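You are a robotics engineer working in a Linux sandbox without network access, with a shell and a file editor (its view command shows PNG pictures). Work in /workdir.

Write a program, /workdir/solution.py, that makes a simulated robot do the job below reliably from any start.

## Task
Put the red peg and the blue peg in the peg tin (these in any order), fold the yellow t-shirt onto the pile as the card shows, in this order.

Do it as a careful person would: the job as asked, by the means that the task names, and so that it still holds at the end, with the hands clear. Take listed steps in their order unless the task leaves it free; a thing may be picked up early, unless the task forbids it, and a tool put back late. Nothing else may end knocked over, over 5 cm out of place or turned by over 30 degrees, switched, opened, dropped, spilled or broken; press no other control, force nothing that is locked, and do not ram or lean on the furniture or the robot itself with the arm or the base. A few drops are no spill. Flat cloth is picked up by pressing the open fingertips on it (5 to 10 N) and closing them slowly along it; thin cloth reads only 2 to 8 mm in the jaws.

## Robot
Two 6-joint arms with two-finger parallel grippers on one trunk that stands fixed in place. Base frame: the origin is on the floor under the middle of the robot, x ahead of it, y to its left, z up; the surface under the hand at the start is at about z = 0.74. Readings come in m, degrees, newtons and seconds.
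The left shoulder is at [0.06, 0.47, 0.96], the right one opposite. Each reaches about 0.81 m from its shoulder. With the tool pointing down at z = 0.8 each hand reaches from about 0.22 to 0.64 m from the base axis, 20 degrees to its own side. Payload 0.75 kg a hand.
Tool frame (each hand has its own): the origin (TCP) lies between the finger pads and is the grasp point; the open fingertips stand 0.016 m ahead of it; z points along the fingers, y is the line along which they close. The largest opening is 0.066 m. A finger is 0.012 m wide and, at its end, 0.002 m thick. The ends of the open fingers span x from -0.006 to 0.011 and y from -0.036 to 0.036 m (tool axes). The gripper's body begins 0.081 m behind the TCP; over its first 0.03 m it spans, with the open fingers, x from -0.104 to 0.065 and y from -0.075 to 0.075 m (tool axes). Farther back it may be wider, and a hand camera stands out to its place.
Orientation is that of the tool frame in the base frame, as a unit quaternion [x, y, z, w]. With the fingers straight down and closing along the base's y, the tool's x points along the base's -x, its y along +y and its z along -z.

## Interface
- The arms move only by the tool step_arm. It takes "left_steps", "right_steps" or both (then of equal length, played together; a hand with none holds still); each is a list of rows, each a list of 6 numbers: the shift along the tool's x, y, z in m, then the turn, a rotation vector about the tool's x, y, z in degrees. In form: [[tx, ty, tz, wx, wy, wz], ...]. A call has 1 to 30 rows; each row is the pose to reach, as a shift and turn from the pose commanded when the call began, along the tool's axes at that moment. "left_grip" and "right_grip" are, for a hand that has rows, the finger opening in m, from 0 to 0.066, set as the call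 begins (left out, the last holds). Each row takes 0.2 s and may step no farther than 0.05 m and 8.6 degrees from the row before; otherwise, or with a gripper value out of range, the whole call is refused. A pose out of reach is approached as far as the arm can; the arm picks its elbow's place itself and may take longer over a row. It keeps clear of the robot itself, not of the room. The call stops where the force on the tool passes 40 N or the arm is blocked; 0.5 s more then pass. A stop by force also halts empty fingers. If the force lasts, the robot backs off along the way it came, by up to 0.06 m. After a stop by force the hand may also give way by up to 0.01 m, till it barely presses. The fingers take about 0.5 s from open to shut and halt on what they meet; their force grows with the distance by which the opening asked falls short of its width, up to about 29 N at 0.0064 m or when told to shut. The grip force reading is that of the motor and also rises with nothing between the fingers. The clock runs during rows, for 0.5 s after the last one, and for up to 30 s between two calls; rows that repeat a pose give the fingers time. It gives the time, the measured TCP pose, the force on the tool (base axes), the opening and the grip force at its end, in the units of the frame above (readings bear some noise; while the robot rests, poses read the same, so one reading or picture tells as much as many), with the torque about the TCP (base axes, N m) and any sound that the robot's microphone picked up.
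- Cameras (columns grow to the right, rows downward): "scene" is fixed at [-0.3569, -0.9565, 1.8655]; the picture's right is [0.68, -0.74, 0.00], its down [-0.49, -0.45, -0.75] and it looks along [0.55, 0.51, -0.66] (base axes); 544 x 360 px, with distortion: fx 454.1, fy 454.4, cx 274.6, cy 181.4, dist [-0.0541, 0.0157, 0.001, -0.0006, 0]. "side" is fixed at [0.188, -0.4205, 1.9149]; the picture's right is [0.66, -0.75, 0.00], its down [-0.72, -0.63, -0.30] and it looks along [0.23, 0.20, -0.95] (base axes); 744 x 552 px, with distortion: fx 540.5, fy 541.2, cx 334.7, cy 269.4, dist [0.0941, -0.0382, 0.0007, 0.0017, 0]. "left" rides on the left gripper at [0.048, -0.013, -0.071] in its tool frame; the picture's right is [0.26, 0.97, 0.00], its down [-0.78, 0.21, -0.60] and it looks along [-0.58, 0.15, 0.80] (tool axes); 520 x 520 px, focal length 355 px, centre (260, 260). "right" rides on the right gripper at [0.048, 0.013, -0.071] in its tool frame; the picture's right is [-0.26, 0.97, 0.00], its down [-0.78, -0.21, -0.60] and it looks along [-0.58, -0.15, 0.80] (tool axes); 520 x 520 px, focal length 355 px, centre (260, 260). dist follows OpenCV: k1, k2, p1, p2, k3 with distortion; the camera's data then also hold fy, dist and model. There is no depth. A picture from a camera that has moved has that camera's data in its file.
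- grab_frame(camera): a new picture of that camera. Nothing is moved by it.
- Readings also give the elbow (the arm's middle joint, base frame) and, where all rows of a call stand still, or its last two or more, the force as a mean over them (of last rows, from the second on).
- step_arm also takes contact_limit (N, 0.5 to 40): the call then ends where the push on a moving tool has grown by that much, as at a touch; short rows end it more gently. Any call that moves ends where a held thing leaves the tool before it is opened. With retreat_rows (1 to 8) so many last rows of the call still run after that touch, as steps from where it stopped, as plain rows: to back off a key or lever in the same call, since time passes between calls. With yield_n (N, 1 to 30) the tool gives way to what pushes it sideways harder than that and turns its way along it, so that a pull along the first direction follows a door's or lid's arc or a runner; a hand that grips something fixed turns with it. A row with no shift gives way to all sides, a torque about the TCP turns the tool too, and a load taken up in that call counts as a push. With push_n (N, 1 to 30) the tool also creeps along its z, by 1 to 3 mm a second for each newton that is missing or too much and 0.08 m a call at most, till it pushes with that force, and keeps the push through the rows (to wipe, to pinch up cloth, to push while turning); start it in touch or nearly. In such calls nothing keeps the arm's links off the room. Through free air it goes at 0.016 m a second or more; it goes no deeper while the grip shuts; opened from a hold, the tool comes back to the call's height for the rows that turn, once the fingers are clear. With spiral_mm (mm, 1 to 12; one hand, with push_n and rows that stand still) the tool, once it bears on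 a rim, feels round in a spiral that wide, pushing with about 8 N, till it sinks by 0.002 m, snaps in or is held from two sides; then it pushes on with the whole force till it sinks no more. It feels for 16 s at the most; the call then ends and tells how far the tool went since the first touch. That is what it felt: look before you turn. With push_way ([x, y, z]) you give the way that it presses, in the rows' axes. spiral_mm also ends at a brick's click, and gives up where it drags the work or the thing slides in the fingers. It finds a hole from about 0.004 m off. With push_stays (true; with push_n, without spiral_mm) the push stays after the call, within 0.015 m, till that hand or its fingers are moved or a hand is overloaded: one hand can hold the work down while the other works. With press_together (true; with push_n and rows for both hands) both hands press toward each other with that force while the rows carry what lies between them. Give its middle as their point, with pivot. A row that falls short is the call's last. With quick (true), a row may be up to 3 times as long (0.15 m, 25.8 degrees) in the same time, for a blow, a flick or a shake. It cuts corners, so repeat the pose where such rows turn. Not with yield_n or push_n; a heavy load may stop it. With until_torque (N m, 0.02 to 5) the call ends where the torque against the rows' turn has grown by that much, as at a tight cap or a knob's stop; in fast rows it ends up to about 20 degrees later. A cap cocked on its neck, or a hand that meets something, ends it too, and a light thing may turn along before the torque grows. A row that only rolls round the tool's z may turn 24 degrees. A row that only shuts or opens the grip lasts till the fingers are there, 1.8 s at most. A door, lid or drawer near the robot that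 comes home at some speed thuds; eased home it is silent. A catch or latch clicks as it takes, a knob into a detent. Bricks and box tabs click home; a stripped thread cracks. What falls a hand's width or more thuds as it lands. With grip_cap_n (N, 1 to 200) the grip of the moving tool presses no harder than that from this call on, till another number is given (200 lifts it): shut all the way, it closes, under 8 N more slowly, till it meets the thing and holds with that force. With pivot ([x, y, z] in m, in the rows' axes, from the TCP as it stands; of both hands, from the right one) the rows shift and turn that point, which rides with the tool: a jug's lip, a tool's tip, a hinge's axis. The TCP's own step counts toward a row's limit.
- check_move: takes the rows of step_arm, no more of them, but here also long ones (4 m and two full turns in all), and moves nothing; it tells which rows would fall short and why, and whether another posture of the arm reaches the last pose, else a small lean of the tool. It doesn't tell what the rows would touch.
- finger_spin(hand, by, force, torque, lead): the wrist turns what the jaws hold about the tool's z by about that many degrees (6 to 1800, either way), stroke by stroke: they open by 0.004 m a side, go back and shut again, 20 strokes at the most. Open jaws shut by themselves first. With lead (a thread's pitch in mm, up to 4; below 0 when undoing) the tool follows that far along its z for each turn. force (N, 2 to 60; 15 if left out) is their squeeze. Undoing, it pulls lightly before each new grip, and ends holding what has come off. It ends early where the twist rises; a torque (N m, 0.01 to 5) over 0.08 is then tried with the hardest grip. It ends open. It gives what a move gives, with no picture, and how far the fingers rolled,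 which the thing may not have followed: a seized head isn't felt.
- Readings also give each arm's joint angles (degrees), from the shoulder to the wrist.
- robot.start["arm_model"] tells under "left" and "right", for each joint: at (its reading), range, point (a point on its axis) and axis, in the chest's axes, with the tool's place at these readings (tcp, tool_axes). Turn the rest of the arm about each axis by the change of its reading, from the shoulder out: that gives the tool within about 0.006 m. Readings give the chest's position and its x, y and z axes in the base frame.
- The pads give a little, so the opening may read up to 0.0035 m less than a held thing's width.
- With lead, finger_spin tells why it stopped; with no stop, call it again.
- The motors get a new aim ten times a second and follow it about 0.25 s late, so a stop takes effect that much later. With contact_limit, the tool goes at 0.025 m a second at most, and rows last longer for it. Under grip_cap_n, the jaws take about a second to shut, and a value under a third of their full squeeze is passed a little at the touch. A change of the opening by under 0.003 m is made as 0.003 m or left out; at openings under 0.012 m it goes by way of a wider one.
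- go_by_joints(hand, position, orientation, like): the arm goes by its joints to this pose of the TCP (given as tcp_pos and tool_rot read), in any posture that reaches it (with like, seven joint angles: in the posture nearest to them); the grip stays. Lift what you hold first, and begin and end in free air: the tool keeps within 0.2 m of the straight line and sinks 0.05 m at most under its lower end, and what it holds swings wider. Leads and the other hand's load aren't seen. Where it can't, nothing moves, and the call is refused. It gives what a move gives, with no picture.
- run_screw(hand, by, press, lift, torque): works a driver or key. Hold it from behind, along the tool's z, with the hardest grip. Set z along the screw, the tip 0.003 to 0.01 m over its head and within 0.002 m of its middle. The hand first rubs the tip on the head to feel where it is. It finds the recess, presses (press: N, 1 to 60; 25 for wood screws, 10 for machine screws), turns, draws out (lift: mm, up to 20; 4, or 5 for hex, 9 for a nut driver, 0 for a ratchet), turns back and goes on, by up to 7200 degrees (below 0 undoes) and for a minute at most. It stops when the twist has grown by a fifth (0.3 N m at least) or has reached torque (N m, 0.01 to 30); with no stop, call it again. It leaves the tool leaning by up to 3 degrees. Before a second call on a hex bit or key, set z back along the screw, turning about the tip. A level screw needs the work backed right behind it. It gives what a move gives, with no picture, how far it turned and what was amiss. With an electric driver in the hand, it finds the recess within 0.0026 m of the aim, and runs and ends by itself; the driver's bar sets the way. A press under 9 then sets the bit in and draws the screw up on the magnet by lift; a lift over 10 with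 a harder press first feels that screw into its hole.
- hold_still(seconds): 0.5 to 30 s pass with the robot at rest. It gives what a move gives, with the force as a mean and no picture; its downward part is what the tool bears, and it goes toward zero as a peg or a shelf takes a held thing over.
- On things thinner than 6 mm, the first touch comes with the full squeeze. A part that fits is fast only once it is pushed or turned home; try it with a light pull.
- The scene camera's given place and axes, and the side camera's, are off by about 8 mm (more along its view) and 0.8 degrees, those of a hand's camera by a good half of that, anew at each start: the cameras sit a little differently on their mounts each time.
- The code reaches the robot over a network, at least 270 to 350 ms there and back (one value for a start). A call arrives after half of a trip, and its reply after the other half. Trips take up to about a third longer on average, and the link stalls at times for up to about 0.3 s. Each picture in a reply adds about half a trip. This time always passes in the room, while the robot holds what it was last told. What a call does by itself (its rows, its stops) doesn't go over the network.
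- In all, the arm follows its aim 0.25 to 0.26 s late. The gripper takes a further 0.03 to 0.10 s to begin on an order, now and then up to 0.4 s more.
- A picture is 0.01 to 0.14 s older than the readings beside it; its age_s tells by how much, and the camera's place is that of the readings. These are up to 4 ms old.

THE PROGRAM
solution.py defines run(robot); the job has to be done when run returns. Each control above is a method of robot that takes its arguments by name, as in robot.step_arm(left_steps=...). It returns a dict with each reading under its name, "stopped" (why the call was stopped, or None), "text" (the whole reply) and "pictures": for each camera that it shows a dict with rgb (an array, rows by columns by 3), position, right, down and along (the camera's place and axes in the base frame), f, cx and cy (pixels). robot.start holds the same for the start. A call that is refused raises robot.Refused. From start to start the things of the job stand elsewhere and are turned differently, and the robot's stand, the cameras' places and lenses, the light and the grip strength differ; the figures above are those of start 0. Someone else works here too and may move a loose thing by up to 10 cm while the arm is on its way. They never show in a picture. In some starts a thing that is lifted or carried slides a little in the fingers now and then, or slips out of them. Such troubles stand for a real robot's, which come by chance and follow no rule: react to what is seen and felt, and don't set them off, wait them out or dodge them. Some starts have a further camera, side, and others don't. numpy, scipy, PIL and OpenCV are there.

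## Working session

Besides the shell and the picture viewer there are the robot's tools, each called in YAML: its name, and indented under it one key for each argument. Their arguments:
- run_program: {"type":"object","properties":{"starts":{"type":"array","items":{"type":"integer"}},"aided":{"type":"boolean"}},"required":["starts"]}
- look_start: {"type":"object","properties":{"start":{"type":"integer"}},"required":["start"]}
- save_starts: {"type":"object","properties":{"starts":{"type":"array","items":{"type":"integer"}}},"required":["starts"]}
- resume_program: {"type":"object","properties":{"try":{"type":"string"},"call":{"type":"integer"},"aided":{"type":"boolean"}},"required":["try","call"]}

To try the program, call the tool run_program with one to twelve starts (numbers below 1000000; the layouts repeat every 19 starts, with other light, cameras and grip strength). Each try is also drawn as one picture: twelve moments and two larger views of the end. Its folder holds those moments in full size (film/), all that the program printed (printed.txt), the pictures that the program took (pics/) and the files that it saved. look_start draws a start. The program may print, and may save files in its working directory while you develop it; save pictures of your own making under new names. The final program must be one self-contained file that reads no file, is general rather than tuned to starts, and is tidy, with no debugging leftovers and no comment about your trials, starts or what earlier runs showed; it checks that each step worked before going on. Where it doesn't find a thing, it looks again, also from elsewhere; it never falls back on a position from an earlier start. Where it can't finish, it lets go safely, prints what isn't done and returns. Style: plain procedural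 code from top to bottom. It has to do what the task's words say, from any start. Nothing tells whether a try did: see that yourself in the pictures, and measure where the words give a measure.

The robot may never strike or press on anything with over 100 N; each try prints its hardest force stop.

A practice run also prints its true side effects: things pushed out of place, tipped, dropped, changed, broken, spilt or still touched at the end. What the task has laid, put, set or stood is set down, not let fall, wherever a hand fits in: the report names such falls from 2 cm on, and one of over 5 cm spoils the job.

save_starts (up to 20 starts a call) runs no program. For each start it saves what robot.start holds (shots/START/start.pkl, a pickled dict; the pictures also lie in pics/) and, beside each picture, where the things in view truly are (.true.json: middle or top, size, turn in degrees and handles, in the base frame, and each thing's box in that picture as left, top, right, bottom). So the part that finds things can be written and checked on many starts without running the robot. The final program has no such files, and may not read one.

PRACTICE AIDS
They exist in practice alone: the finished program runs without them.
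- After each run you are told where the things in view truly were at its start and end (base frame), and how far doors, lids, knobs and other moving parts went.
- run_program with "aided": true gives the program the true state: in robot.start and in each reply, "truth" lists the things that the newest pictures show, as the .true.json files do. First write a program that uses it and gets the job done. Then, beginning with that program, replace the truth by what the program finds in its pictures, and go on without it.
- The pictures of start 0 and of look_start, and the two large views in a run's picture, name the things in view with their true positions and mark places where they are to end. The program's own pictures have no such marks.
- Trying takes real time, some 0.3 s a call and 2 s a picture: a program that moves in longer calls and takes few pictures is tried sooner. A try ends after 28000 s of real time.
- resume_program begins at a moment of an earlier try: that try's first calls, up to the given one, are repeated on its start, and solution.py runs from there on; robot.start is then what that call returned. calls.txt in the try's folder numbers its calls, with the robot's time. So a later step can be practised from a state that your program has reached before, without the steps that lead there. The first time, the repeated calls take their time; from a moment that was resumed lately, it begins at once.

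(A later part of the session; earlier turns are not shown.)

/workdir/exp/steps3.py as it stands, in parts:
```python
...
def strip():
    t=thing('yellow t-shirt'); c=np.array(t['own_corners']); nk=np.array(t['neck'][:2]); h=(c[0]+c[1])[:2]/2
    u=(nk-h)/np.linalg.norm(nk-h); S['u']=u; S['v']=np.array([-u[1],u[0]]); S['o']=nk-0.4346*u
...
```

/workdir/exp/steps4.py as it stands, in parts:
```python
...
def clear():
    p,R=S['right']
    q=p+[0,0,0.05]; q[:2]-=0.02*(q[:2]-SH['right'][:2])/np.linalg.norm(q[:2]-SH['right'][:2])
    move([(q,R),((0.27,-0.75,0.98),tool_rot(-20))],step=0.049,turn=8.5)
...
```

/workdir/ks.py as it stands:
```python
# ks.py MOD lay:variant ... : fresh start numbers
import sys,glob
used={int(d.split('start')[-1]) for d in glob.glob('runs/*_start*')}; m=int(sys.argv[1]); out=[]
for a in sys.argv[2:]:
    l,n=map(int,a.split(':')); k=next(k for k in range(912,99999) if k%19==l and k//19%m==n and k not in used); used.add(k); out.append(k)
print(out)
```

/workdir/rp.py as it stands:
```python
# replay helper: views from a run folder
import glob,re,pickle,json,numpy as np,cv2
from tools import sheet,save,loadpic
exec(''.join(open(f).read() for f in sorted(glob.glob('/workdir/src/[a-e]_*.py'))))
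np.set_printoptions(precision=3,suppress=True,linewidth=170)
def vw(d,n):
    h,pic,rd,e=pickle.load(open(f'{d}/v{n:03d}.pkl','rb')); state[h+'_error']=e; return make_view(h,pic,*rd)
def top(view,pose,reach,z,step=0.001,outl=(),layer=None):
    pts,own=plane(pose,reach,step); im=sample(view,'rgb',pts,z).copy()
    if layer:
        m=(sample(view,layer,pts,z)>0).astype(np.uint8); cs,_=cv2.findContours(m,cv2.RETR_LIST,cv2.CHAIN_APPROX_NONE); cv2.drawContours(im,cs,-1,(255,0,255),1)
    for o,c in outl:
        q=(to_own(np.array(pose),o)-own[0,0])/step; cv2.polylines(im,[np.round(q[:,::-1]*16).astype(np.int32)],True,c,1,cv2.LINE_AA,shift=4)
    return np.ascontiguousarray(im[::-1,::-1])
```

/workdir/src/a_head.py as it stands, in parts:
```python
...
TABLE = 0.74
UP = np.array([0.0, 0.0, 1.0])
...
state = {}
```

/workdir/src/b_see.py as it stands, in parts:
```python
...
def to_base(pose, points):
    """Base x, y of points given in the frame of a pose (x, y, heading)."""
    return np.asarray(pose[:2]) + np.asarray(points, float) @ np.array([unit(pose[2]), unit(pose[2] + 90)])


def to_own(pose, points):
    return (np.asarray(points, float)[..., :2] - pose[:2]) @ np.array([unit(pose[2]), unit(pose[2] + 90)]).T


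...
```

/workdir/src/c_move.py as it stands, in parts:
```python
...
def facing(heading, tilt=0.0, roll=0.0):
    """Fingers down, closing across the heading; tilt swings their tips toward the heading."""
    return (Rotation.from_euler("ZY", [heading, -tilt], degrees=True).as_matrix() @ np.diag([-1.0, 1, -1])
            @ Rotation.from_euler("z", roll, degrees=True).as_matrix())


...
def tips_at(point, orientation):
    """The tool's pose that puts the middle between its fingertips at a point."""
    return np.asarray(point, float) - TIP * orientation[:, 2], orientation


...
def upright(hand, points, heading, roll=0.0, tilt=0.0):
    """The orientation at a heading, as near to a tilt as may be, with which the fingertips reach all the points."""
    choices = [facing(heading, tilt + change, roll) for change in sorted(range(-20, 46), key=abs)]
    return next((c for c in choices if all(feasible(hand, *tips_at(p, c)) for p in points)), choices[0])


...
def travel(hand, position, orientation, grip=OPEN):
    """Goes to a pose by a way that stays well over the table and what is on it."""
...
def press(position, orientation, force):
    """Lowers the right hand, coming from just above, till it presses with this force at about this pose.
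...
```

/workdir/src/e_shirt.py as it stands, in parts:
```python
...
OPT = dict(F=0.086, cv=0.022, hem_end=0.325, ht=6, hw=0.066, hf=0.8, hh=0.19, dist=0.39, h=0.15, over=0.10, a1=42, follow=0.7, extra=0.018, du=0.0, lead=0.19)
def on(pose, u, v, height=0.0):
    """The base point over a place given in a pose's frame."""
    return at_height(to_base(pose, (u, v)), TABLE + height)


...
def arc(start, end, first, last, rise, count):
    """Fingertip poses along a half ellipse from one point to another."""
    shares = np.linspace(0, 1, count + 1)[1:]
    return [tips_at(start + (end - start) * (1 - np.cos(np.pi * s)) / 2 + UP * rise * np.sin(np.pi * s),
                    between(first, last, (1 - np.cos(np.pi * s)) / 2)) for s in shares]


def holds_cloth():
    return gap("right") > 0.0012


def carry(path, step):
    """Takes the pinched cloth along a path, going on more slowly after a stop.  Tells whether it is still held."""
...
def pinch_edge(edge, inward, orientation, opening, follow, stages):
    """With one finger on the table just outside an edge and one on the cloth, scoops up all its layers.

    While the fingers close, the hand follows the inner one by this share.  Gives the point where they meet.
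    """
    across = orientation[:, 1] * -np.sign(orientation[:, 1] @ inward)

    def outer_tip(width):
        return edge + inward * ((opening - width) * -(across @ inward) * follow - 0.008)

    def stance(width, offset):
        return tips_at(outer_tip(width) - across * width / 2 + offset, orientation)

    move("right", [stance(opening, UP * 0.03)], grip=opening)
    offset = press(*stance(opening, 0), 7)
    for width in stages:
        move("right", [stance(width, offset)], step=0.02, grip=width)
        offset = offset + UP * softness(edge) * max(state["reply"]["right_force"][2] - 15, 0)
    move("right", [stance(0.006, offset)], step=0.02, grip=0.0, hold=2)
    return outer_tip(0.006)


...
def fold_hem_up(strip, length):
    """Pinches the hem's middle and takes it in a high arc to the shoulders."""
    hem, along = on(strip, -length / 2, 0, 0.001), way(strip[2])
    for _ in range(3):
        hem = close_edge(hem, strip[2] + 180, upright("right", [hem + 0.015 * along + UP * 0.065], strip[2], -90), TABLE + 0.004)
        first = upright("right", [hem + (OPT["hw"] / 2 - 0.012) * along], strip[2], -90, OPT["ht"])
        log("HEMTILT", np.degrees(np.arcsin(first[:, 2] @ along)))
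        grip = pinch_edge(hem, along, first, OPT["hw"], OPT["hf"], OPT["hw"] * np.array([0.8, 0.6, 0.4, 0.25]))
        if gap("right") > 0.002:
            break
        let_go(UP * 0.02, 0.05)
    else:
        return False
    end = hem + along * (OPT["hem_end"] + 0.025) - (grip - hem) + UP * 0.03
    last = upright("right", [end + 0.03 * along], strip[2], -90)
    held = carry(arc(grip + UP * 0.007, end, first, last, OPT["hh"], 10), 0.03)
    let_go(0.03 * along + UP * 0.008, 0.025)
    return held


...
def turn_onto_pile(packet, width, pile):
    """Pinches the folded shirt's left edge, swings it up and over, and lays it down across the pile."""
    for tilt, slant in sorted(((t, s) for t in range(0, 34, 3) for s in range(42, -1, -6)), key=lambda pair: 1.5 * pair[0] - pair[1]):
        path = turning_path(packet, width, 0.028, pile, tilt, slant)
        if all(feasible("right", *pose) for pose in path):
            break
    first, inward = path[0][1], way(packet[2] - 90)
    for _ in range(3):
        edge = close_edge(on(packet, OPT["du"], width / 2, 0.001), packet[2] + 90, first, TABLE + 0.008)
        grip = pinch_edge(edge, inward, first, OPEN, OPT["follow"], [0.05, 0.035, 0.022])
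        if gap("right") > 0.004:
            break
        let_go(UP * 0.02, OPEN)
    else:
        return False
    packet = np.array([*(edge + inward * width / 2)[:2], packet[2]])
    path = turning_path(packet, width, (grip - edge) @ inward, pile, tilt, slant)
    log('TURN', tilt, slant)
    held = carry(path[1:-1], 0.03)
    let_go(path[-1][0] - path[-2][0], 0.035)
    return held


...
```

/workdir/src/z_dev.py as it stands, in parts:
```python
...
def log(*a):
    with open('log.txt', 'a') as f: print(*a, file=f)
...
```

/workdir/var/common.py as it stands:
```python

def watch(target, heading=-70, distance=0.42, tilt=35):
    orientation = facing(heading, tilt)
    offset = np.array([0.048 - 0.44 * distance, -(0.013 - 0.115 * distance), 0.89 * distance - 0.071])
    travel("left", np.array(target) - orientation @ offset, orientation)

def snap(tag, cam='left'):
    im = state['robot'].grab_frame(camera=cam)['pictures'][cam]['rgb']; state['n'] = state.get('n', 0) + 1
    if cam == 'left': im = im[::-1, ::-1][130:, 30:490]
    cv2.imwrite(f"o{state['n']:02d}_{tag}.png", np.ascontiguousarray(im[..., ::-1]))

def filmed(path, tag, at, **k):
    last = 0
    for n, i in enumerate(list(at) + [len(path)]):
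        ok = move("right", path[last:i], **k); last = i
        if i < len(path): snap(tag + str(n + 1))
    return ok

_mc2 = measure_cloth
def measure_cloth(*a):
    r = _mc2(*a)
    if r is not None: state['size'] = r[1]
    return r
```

View /workdir/v/a.png

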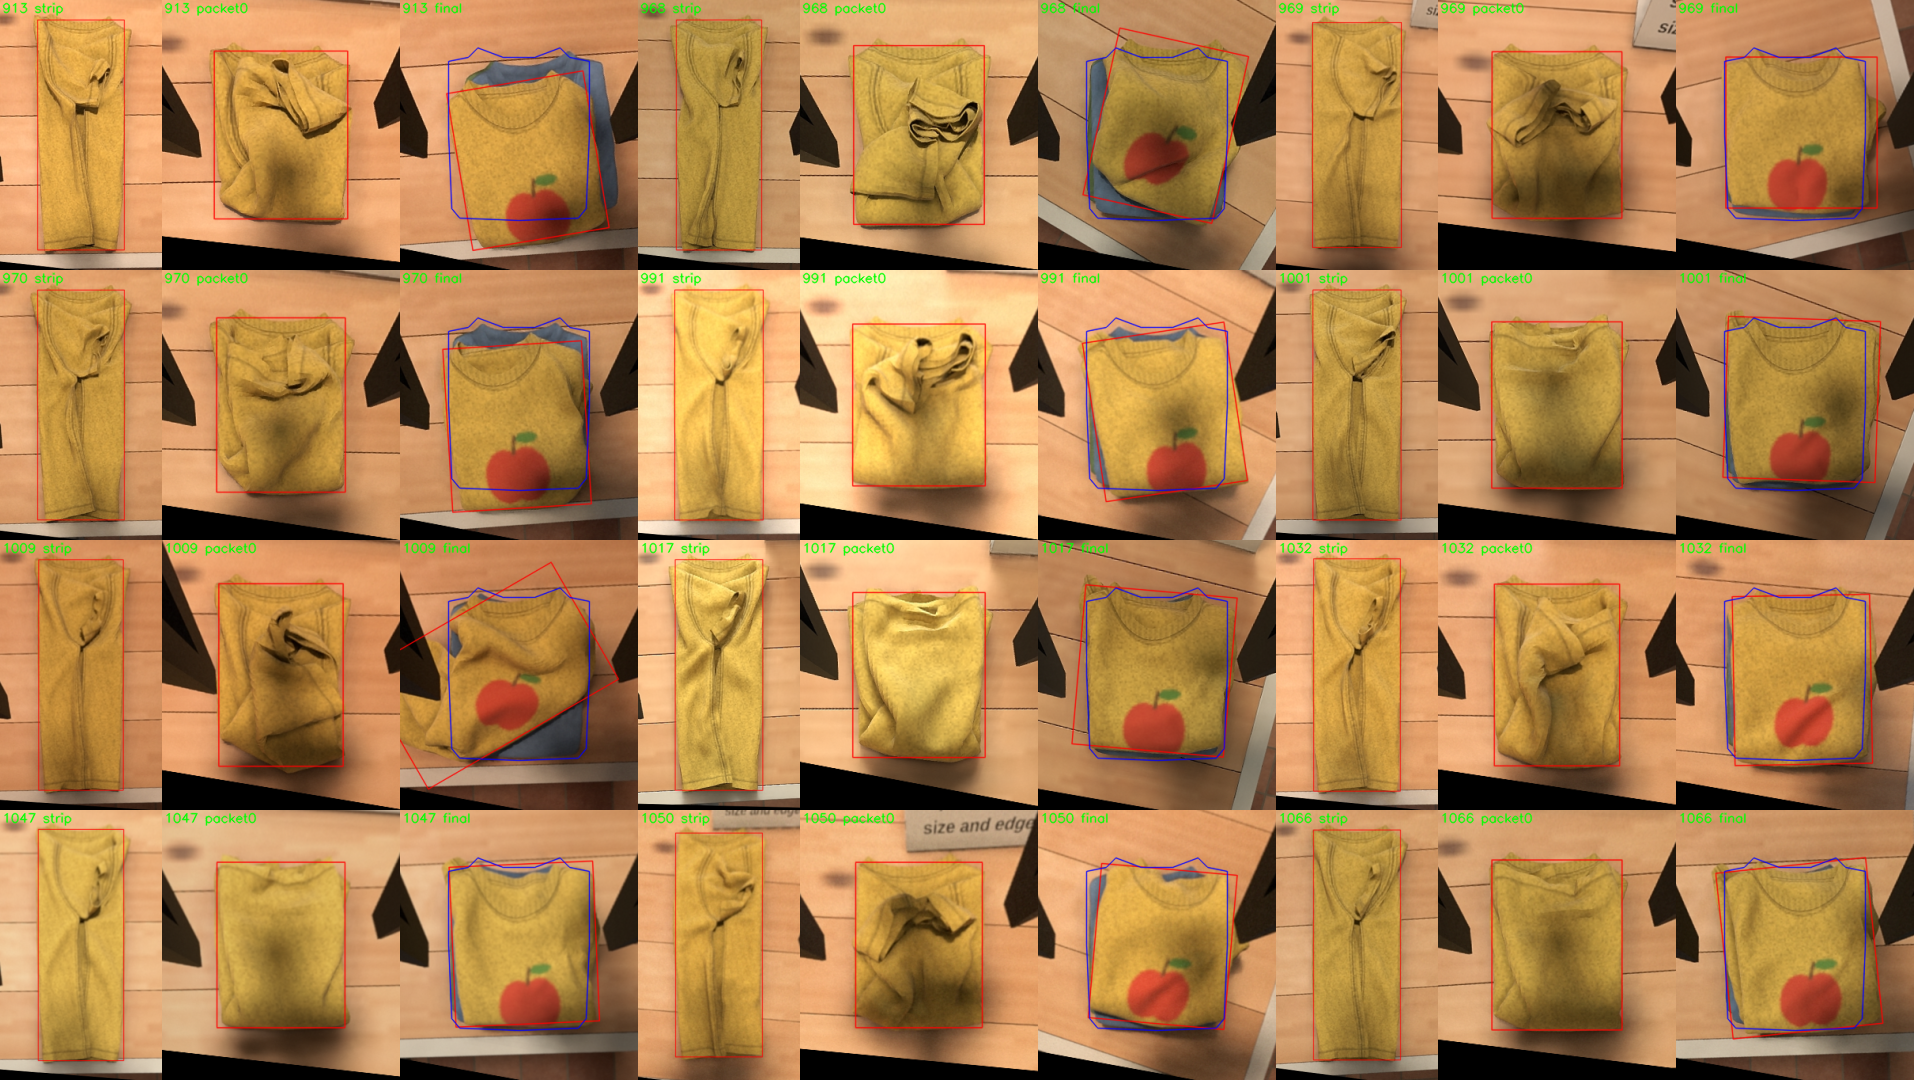

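```bash
cd /workdir && for k in 913 970; do awk '/fold_hem_up/{n++} n>=1' runs/019_start$k/log.txt | cut -c1-175; done; grep -h STOP runs/019_start{1009,969,1050,968,1001,1066}/log.txt | cut -c7-260; python3 - <<'E'
import glob,re,numpy as np
for d in sorted(glob.glob('runs/019_*')):
    L=open(d+'/log.txt').read().split('\n'); m=[[float(x) for x in re.findall(r'-?\d+\.?\d*',l.split('->')[1])] for l in L if 'measure_cloth' in l]
    s=[x for x in m if x[3]>0.33][-1]; p=[x for x in m if x[3]<0.33][0]
    print(d[-4:],'strip',s[3:],'packet',p[3:],'collar moved',round(p[0]+p[3]/2-s[0]-s[3]/2,3))
E
```

```text
156.2 #90 fold_hem_up([ 0.469 -0.165 -0.718],0.4267) -> True
      mv t=159.5 #91 p=[ 0.4776 -0.1575  0.9788] d=[  3  -7 -14] F=[0.8, 1.1, -4.1] gap=0.0657  
159.5 #92 measure_cloth(view,0.7520,[ 0.579 -0.166 -0.718]) -> ([ 0.562 -0.169 -2.218],[0.212 0.169],#)
      mv t=162.1 #93 p=[ 0.5633 -0.1717  0.8107] d=[ 1 -3  4] F=[1.2, 1.5, 3.0] gap=0.0657  
      mv t=163.7 #94 p=[ 0.565  -0.1713  0.7722] d=[ 3 -2 10] F=[-7.1, -3.7, 10.5] gap=0.0657  
      mv t=166.3 #95 p=[ 0.4354 -0.1253  0.7715] d=[17 -8  9] F=[10.2, 3.9, 10.7] gap=0.0657  
      mv t=167.6 #96 p=[ 0.4193 -0.1208  0.7972] d=[  1  -4 -10] F=[8.1, 7.7, -4.1] gap=0.0657  
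167.6 #96 slide([ 0.562 -0.169 -2.218],[ 0.425 -0.12  -4.68 ],0,0,0.0060) -> None
      mv t=169.8 #97 p=[ 0.3823 -0.0993  1.0087] d=[ 5 -5  0] F=[-8.0, -9.7, -4.2] gap=0.0657  
169.8 #98 measure_cloth(view,0.7520,[ 0.425 -0.12  -4.68 ]) -> ([ 0.427 -0.121 -2.68 ],[0.214 0.169],#)
      mv t=173.4 #99 p=[ 0.3765 -0.4909  0.9893] d=[-5 -4 -6] F=[-1.1, 0.2, -1.7] gap=0.0657  
173.4 #100 find_pile(view) -> [ 0.394 -0.509 -4.628]
      mv t=178.5 #101 p=[ 0.4313 -0.0526  0.8124] d=[ 4 -7 -8] F=[7.5, 10.8, -2.8] gap=0.0657  
178.5 #102 edge_offset(view,[ 0.431 -0.036  0.741],87.3197,0.7480) -> -0.0030
      mv t=180.3 #103 p=[ 0.427  -0.0614  0.7828] d=[  0  -5 -14] F=[12.7, 17.3, -5.4] gap=0.0657  
      mv t=181.6 #104 p=[ 0.4297 -0.0573  0.7794] d=[3 0 0] F=[4.0, 5.0, 1.2] gap=0.0657  
      mv t=183.3 #105 p=[ 0.429  -0.0572  0.7671] d=[ 4 -1  6] F=[7.2, 10.3, 7.9] gap=0.0648  
183.3 #105 press([ 0.427 -0.057  0.767],#,7) -> [-0.002  0.    -0.006]
      mv t=184.8 #106 p=[ 0.428  -0.0576  0.7642] d=[3 2 6] F=[3.0, 3.5, 6.1] gap=0.0496  
      mv t=186.4 #107 p=[ 0.4273 -0.0593  0.7615] d=[3 3 6] F=[7.2, 12.1, 7.2] gap=0.0344  
      mv t=188.2 #108 p=[ 0.427  -0.062   0.7595] d=[3 3 6] F=[7.3, 11.8, 8.1] gap=0.0211  
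      mv t=189.6 #109 p=[ 0.4279 -0.0655  0.7607] d=[ 4  2 10] F=[-0.5, 0.8, 11.1] gap=0.0077  
189.6 #109 pinch_edge[..] -> [ 0.429 -0.071  0.741]
TURN 12 42
      mv t=195.8 #110 p=[ 0.379  -0.5789  0.8098] d=[-5 10 -2] F=[-3.0, 7.6, 8.1] gap=0.0077  
      mv t=197.9 #111 p=[ 0.3727 -0.6309  0.8174] d=[-7  5 -4] F=[-3.1, 5.6, 3.0] gap=0.0347  
      mv t=199.0 #112 p=[ 0.3705 -0.6295  0.8404] d=[ -9   6 -11] F=[0.4, 1.8, -5.3] gap=0.0347  
199.0 #112 turn_onto_pile([ 0.427 -0.121 -2.68 ],0.1686,[ 0.394 -0.509 -4.628]) -> True
      mv t=201.2 #113 p=[ 0.3687 -0.4852  1.0522] d=[-6 -5 -2] F=[-6.7, 1.1, -3.6] gap=0.0657  
FINAL [-32. -11.] 9.5 [201. 175.] 0.946
201.2 #114 measure_cloth(view,0.7940,[ 0.394 -0.509 -4.628]) -> ([ 0.36  -0.517  4.872],[0.201 0.175],#)
155.7 #89 fold_hem_up([ 0.468 -0.17   0.09 ],0.4266) -> True
      mv t=159.2 #90 p=[ 0.4885 -0.1554  0.9877] d=[  2  -1 -10] F=[3.9, 2.7, -2.0] gap=0.0659  
159.2 #91 measure_cloth(view,0.7520,[ 0.578 -0.17   0.09 ]) -> ([ 0.563 -0.175  1.59 ],[0.22  0.163],#)
      mv t=161.9 #92 p=[ 0.5633 -0.1721  0.8138] d=[0 2 7] F=[1.6, 0.4, 3.5] gap=0.0659  
      mv t=163.6 #93 p=[ 0.5648 -0.1711  0.7717] d=[ 1  3 10] F=[-3.9, -2.5, 6.5] gap=0.0659  
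      mv t=166.7 #94 p=[ 0.4108 -0.2362  0.7687] d=[10  4  7] F=[8.5, 4.0, 9.3] gap=0.0659  
      mv t=168.1 #95 p=[ 0.4    -0.2402  0.801 ] d=[-1  0 -6] F=[4.2, 3.0, -4.4] gap=0.0659  
168.1 #95 slide([ 0.563 -0.175  1.59 ],[ 0.408 -0.237 -3.574],0,0,0.0060) -> None
      mv t=170.3 #96 p=[ 0.3879 -0.2128  1.0131] d=[ 0 -2  1] F=[-7.8, -4.9, -1.4] gap=0.0659  
170.3 #97 measure_cloth(view,0.7520,[ 0.408 -0.237 -3.574]) -> ([ 0.406 -0.233 -0.074],[0.225 0.163],#)
      mv t=173.2 #98 p=[ 0.3783 -0.4837  0.9903] d=[-1  2 -5] F=[9.5, -1.1, 1.0] gap=0.0659  
173.2 #99 find_pile(view) -> [ 0.391 -0.507 -3.625]
      mv t=176.8 #100 p=[ 0.4051 -0.1597  0.8265] d=[-1  1  5] F=[-2.0, -2.5, 2.2] gap=0.0659  
176.8 #101 edge_offset(view,[ 0.407 -0.152  0.741],89.9261,0.7480) -> -0.0090
      mv t=178.4 #102 p=[ 0.4081 -0.1747  0.8036] d=[2 3 6] F=[1.2, 1.3, 3.3] gap=0.0659  
      mv t=179.7 #103 p=[ 0.4074 -0.1752  0.785 ] d=[1 3 6] F=[0.2, 1.0, 3.7] gap=0.0659  
      mv t=181.2 #104 p=[ 0.4072 -0.1758  0.7682] d=[1 4 5] F=[-0.1, 0.5, 3.5] gap=0.0659  
      mv t=182.6 #105 p=[ 0.4076 -0.1753  0.7668] d=[ 2  5 10] F=[-2.8, -1.3, 12.1] gap=0.0652  
182.6 #105 press([ 0.407 -0.178  0.767],#,7) -> [-0.001 -0.002 -0.011]
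      mv t=184.1 #106 p=[ 0.4077 -0.1746  0.7642] d=[ 2  9 11] F=[3.3, 5.9, 12.3] gap=0.049  
      mv t=185.2 #107 p=[ 0.4073 -0.1752  0.7616] d=[ 1 11 11] F=[3.1, 5.1, 12.5] gap=0.0349  
      mv t=186.8 #108 p=[ 0.4083 -0.1797  0.7604] d=[ 2  9 12] F=[2.5, 5.7, 12.7] gap=0.0202  
      mv t=188.7 #109 p=[ 0.4101 -0.1831  0.7619] d=[ 4  8 16] F=[0.7, 2.4, 18.3] gap=0.0097  
188.7 #109 pinch_edge[..] -> [ 0.407 -0.192  0.741]
TURN 0 42
      mv t=194.2 #110 p=[ 0.3855 -0.5749  0.8129] d=[-1 11  1] F=[-5.0, 4.8, 6.2] gap=0.0086  
      mv t=196.3 #111 p=[ 0.3826 -0.6253  0.8195] d=[-1  7 -2] F=[-5.1, 5.7, 1.6] gap=0.0349  
      mv t=197.4 #112 p=[ 0.3815 -0.6234  0.8402] d=[ -2   9 -12] F=[0.5, -0.4, -5.4] gap=0.0349  
197.4 #112 turn_onto_pile([ 0.406 -0.233 -0.074],0.1634,[ 0.391 -0.507 -3.625]) -> True
      mv t=199.5 #113 p=[ 0.3711 -0.4794  1.0474] d=[-1 -1 -7] F=[0.3, -1.1, -3.3] gap=0.0659  
FINAL [-27.   2.] 3.5 [206. 176.] 0.93
199.5 #114 measure_cloth(view,0.7940,[ 0.391 -0.507 -3.625]) -> ([ 0.364 -0.503 -0.125],[0.206 0.176],#)
mv t=115.2 #66 p=[ 0.2747 -0.2382  0.7703] d=[0 0 0] F=[0.2, 1.6, 3.9] gap=0.0659 STOP Noneright hand out of reach, approached as far as the arm can: row 1 (row 1: the arm would meet the robot's body; short by 0.004 m and 0.0 degrees) 
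mv t=116.2 #67 p=[ 0.2746 -0.2384  0.7701] d=[0 0 0] F=[1.1, 1.2, 3.5] gap=0.0659 STOP Noneright hand out of reach, approached as far as the arm can: row 1 (row 1: the arm would meet the robot's body; short by 0.005 m and 0.0 degrees) 
mv t=117.3 #68 p=[ 0.2745 -0.2386  0.7698] d=[0 0 0] F=[0.5, 1.7, 3.5] gap=0.0659 STOP Noneright hand out of reach, approached as far as the arm can: row 1 (row 1: the arm would meet the robot's body; short by 0.007 m and 0.0 degrees) 
mv t=118.4 #69 p=[ 0.2744 -0.2388  0.7697] d=[0 0 0] F=[0.7, 1.4, 3.1] gap=0.0659 STOP Noneright hand out of reach, approached as far as the arm can: row 1 (row 1: the arm would meet the robot's body; short by 0.005 m and 0.0 degrees) 
mv t=119.5 #70 p=[ 0.2743 -0.2389  0.7696] d=[0 0 0] F=[-0.1, 1.5, 3.6] gap=0.0659 STOP Noneright hand out of reach, approached as far as the arm can: row 1 (row 1: the arm would meet the robot's body; short by 0.006 m and 0.0 degrees) 
mv t=120.5 #71 p=[ 0.2742 -0.239   0.7695] d=[0 0 0] F=[0.4, 1.0, 3.7] gap=0.0659 STOP Noneright hand out of reach, approached as far as the arm can: row 1 (row 1: the arm would meet the robot's body; short by 0.005 m and 0.0 degrees) 
mv t=121.5 #72 p=[ 0.2742 -0.2391  0.7694] d=[0 0 0] F=[-0.1, 0.4, 3.1] gap=0.0659 STOP Noneright hand out of reach, approached as far as the arm can: row 1 (row 1: the arm would meet the robot's body; short by 0.006 m and 0.0 degrees) 
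mv t=148.1 #85 p=[ 0.2672 -0.3064  0.759 ] d=[0 0 0] F=[0.8, -1.7, 1.7] gap=0.0486 STOP stopped in row 1 (right hand): the force on the tool passed its limit at 45 N (the readings are from after the stop); the commanded pose is now the measured one 
mv t=190.8 #110 p=[ 0.4208 -0.3907  0.7619] d=[0 0 0] F=[0.0, 0.4, 7.6] gap=0.0216 STOP stopped in row 1 (right hand): the held thing left the tool; the commanded pose is now the measured one 
mv t=166.8 #96 p=[ 0.2778 -0.3543  0.76  ] d=[0 0 0] F=[0.4, 0.1, 1.6] gap=0.04 STOP stopped in row 1 (right hand): the held thing left the tool; the commanded pose is now the measured one 
mv t=211.3 #122 p=[ 0.2898 -0.4295  0.7591] d=[0 0 0] F=[-2.0, 0.0, 8.2] gap=0.0232 STOP stopped in row 1 (right hand): the held thing left the tool; the commanded pose is now the measured one 
mv t=120.7 #68 p=[ 0.3661 -0.2965  0.7599] d=[0 0 0] F=[-1.4, 0.5, -1.9] gap=0.0266 STOP stopped in row 1 (right hand): the force on the tool passed its limit at 40 N (the readings are from after the stop); the commanded pose is now the measured one 
mv t=116.4 #69 p=[ 0.2696 -0.2891  0.7593] d=[0 0 0] F=[-1.1, -1.5, -0.9] gap=0.0395 STOP stopped in row 1 (right hand): the held thing left the tool; the commanded pose is now the measured one 
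mv t=134.1 #73 p=[ 0.2798 -0.2292  0.7596] d=[0 0 0] F=[0.6, 0.0, 2.2] gap=0.0266 STOP stopped in row 1 (right hand): the held thing left the tool; the commanded pose is now the measured one 
1001 strip [0.427, 0.164] packet [0.21, 0.165] collar moved -0.022
1009 strip [0.428, 0.157] packet [0.231, 0.157] collar moved -0.01
1017 strip [0.428, 0.163] packet [0.208, 0.167] collar moved -0.024
1032 strip [0.431, 0.161] packet [0.23, 0.158] collar moved -0.009
1047 strip [0.429, 0.159] packet [0.209, 0.162] collar moved -0.014
1050 strip [0.415, 0.162] packet [0.209, 0.16] collar moved -0.009
1066 strip [0.427, 0.162] packet [0.215, 0.165] collar moved -0.023
t913 strip [0.427, 0.161] packet [0.212, 0.169] collar moved -0.014
t968 strip [0.427, 0.158] packet [0.226, 0.165] collar moved -0.005
t969 strip [0.418, 0.165] packet [0.21, 0.164] collar moved -0.019
t970 strip [0.427, 0.161] packet [0.22, 0.163] collar moved -0.009
t991 strip [0.427, 0.164] packet [0.204, 0.168] collar moved -0.022
```

```bash
cd /workdir && grep -h ERR runs/019_start{913,970}/log.txt; python3 - <<'E'
from rp import *
ims=[]
for k,n,m,p in ((913,102,98,(0.427,-0.121,-2.68)),(970,101,97,(0.406,-0.233,0))):
    d=f'runs/019_start{k}'
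    for j in (m,n):
        state.clear(); v=vw(d,j); box=to_base(p,np.array([(1,1),(1,-1),(-1,-1),(-1,1)])*[.11,.083])
        ims.append(top(v,p,(0.17,0.15),TABLE+.01,0.001,outl=[(box,(255,0,0))]))
    ims.append(cv2.resize(np.array(Image.open(d+'/film.png').convert('RGB'))[600:,:],None,fx=341/400,fy=341/400)[:341,:560]) if 0 else None
import PIL.Image as I
f=[np.array(I.open(f'runs/019_start{k}/film.png').convert('RGB'))[600:1000,300:1200] for k in (913,970)]
a=np.hstack(ims); b=np.hstack([cv2.resize(x,(a.shape[1]//2,268)) for x in f])
cv2.imwrite('v/a.png',np.vstack([a,np.pad(b,((0,0),(0,a.shape[1]-b.shape[1]),(0,0)))])[...,::-1])
E
```

```text
ERR right [-2.0514  4.4076 -1.7298]
ERR right [-1.1119  4.7788 -3.397 ]
```

View /workdir/v/a.png

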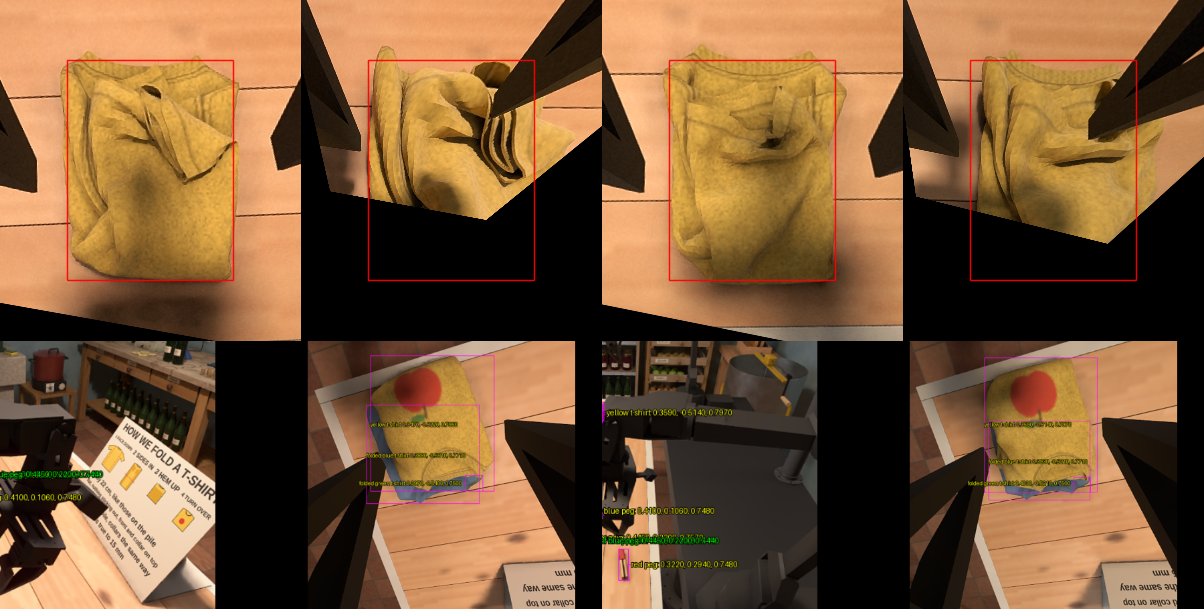

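```bash
cd /workdir && ls runs/019_start970 | grep -v -E "^v[0-9]|^o[0-9]"; python3 - <<'E'
from rp import *
for d in sorted(glob.glob('runs/01[89]_*'),key=lambda d:int(d.split('start')[1])%19):
    L=open(d+'/log.txt').read().split('\n'); k=int(d.split('start')[1])
    t=[i for i,l in enumerate(L) if l.startswith('TURN')]
    if not t: continue
    t=t[0]; num=lambda s:[float(x) for x in re.findall(r'-?\d+\.?\d*',s)]
    err=[l for l in L if l.startswith('ERR')][0][10:]
    tp=[l for l in L if 'turn_onto_pile' in l][0]; a=num(tp.split('pile(')[1]); pk=np.array(a[:3]); pile=np.array(a[4:7])
    pin=num(L[t-2].split('p=')[1])[:3]; rel=num(L[t+1].split('p=')[1])[:3]
    print(k%19,k,err,L[t],'pinch',(to_own(pk,pin)*1e3).round(),'rel',(to_own(pile,rel)*1e3).round(),'pk',(to_own(pile,pk)*1e3).round(),round(pk[2]-pile[2]),[l for l in L if 'FINAL' in l][0])
E
```

```text
calls.txt
film
film.png
log.txt
pics
printed.txt
solution.py
0 912 [ 1.4996 -1.7872  0.4579] TURN 0 42 pinch [ 2. 64.] rel [ -1. -61.] pk [ -4. 383.] -1 FINAL [2. 6.] 5.0 [200. 177.] 0.835
0 969 [ 1.8855 -0.8563  0.6484] TURN 0 42 pinch [ 4. 70.] rel [  2. -73.] pk [  2. 263.] -1 FINAL [ 3. -8.] 0.0 [191. 191.] 0.814
1 913 [-2.0514  4.4076 -1.7298] TURN 12 42 pinch [-2. 55.] rel [ -9. -71.] pk [  2. 389.] 2 FINAL [-32. -11.] 9.5 [201. 175.] 0.946
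1 970 [-1.1119  4.7788 -3.397 ] TURN 0 42 pinch [ 4. 50.] rel [ -1. -68.] pk [ -2. 274.] 4 FINAL [-27.   2.] 3.5 [206. 176.] 0.93
2 914 [-0.7062 -0.7744  0.9476] TURN 0 42 pinch [ 1. 64.] rel [  0. -60.] pk [  3. 388.] -1 FINAL [18. 42.] 25.0 [171. 246.] 0.714
2 933 [-0.1101 -1.2058  0.465 ] TURN 0 42 pinch [ 4. 57.] rel [ -2. -52.] pk [ -3. 294.] -1 FINAL [-3. 22.] 0.5 [192. 182.] 0.813
2 952 [-0.304  -1.5204  0.3642] TURN 0 42 pinch [ 3. 52.] rel [ -1. -44.] pk [ -2. 252.] -1 FINAL [-2. 28.] 1.0 [200. 172.] 0.81
2 1009 [-0.8594 -1.6462  1.1259] TURN 0 42 pinch [ 1. 63.] rel [ -5. -70.] pk [  2. 270.] -1 FINAL [-1. 37.] 30.0 [170. 278.] 0.719
2 1066 [-0.1005 -1.1336  0.6529] TURN 0 42 pinch [ 2. 60.] rel [  0. -72.] pk [ -2. 387.] 0 FINAL [-4. -6.] 6.0 [210. 190.] 0.93
2 1047 [-0.8125 -1.3036  0.9268] TURN 0 42 pinch [ 4. 65.] rel [  0. -69.] pk [ -2. 265.] 0 FINAL [ 1. -7.] 2.5 [202. 182.] 0.819
3 991 [2.7731 1.6703 0.9467] TURN 0 0 pinch [ 8. 69.] rel [  6. -61.] pk [ 67. 350.] -1 FINAL [ -9. -10.] 8.5 [202. 181.] 0.818
3 934 [-0.2446  1.2791  1.906 ] TURN 3 0 pinch [ 3. 70.] rel [  5. -51.] pk [  6. 275.] -1 FINAL [  1. -10.] -3.5 [201. 204.] 0.836
5 936 [3.2165 0.415  0.9114] TURN 0 30 pinch [ 5. 67.] rel [  5. -50.] pk [ 32. 280.] 0 FINAL [-4. 12.] 1.5 [191. 179.] 0.818
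5 1050 [2.287  0.0344 0.3499] TURN 0 24 pinch [ 2. 65.] rel [ -1. -66.] pk [ 33. 253.] -3 FINAL [-2. -7.] -5.0 [195. 172.] 0.805
6 1032 [0.2818 2.1755 1.5293] TURN 0 0 pinch [ 5. 57.] rel [  5. -56.] pk [ -4. 388.] 1 FINAL [-6. -9.] 1.0 [213. 174.] 0.951
6 918 [0.4392 2.4042 1.7649] TURN 3 6 pinch [ 5. 66.] rel [  1. -54.] pk [ -2. 389.] 0 FINAL [-3. 20.] -2.0 [207. 172.] 0.852
9 940 [-0.2938 -1.2656  4.4835] TURN 6 0 pinch [ 6. 62.] rel [  0. -50.] pk [ -4. 299.] 0 FINAL [-4.  8.] 6.0 [197. 188.] 0.944
10 960 [-0.4754 -0.9109  1.1055] TURN 3 36 pinch [ 6. 50.] rel [ -1. -46.] pk [ -4. 247.] -1 FINAL [-5. 27.] 1.0 [205. 185.] 0.844
10 1017 [-1.1266 -1.3345  1.2394] TURN 0 24 pinch [ 5. 57.] rel [  3. -65.] pk [ -0. 269.] -3 FINAL [5. 3.] -5.0 [202. 192.] 0.894
13 963 [-0.5778 -0.9229 -3.6602] TURN 0 6 pinch [ 5. 48.] rel [  0. -42.] pk [  1. 246.] -1 FINAL [ 5. 10.] -3.5 [192. 178.] 0.824
13 1001 [-0.4843 -0.8703 -3.86  ] TURN 3 6 pinch [ 4. 57.] rel [  3. -61.] pk [  5. 381.] 1 FINAL [ 7. -8.] -2.0 [204. 192.] 0.835
18 968 [-4.0124 -4.6625  0.5499] TURN 6 0 pinch [ 2. 50.] rel [ -1. -63.] pk [136. 305.] -8 FINAL [ 12. -11.] -12.5 [216. 167.] 0.783
18 930 [-2.7333 -3.3136 -0.488 ] TURN 3 0 pinch [ 2. 79.] rel [  4. -67.] pk [142. 300.] -3 FINAL [33. 12.] 6.0 [150. 216.] 0.746
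```

```bash
cd /workdir && grep -n "watch(" var/v3.py var/v2.py; python3 - <<'E'
s=open('src/e_shirt.py').read()
def rep(a,b):
    global s
    assert s.count(a)==1,(s.count(a),a)
    s=s.replace(a,b)
rep('''    last = upright("right", [end + 0.03 * along], strip[2], -90)
    held = carry(arc(grip + UP * 0.007, end, first, last, OPT["hh"], 10), 0.03)
''','''    points = arc_points(grip + UP * 0.007, end, OPT["hh"], 12)
    tilts = np.interp(np.arange(12), [0, 1, 4, 8, 11], [OPT["ht"], 0, -OPT["P"], -OPT["P"], OPT["P2"]])
    path = [tips_at(point, upright("right", [point, point + 0.03 * along], strip[2], -90, tilt)) for point, tilt in zip(points, tilts)]
    log("PITCH", [round(np.degrees(np.arcsin(o[:, 2] @ along))) for _, o in path])
    held = carry_hem(path)
''')
rep('''def holds_cloth():''','''def arc_points(start, end, rise, count):
    return [start + (end - start) * (1 - np.cos(a)) / 2 + UP * rise * np.sin(a) for a in np.linspace(0, np.pi, count + 1)[1:]]


def carry_hem(path):
    return carry(path, 0.03)


def holds_cloth():''')
rep("for s in range(42, -1, -6))","for s in range(OPT['a1'], -1, -6))")
rep('''first = upright("right", [hem + (OPT["hw"] / 2 - 0.012) * along]''','''first = upright("right", [hem + (OPT["hw"] / 2 - 0.017) * along]''')
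rep("offset = press(*stance(opening, 0), 7)","offset = press(*stance(opening, 0), 5.5)")
rep("a1=42","a1=12, P=0, P2=0")
open('src/e_shirt.py','w').write(s)
s=open('src/c_move.py').read()
rep("range(-20, 46)","range(-20, 91)")
open('src/c_move.py','w').write(s)
E
cat > var/v6.py <<'E'

_hem = fold_hem_up
def fold_hem_up(strip, length):
    watch(on(strip, -0.02, 0, 0.07), -75, 0.45, 40)
    r = _hem(strip, length)
    travel("left", np.array([0.33, 0.4, 1.05]), facing(0))
    return r

def carry_hem(path):
    filmed(path, 'hem', (4, 6, 9), step=0.03)
    return holds_cloth()

def variant():
    global put_pegs_in_tin
    put_pegs_in_tin = lambda: []
    n = K // 19 % 6
    OPT.update(dist=0.27, h=0.16, via=[(0.11, 0.155, 1), (0.02, 0.125, 1), (-0.04, 0.095, 1)], ht=8, extra=0.012, hem_end=0.315)
    OPT.update(hh=(0.18, 0.145)[n % 2], P=(0, 25, 50)[n // 2])
    log('VARIANT', n, OPT)
E
./build.sh "var/common.py var/v6.py"; python3 ks.py 6 1:0 2:1 0:2 5:3 1:4 10:5 0:0 6:1 13:2 2:3 6:4 5:5
```

```text
var/v3.py:49:    watch(on(strip, 0, 0, 0.07), -80)
var/v3.py:61:    watch(on(packet, 0, -0.08, 0.06), -75, 0.52)
var/v2.py:39:    watch(on(strip, 0, 0, 0.07), -80)
var/v2.py:51:    watch(on(packet, 0, -0.08, 0.06), -75, 0.52)
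1017 solution.py
[1027, 1161, 950, 974, 989, 1131, 1026, 937, 1077, 971, 994, 1012]
```

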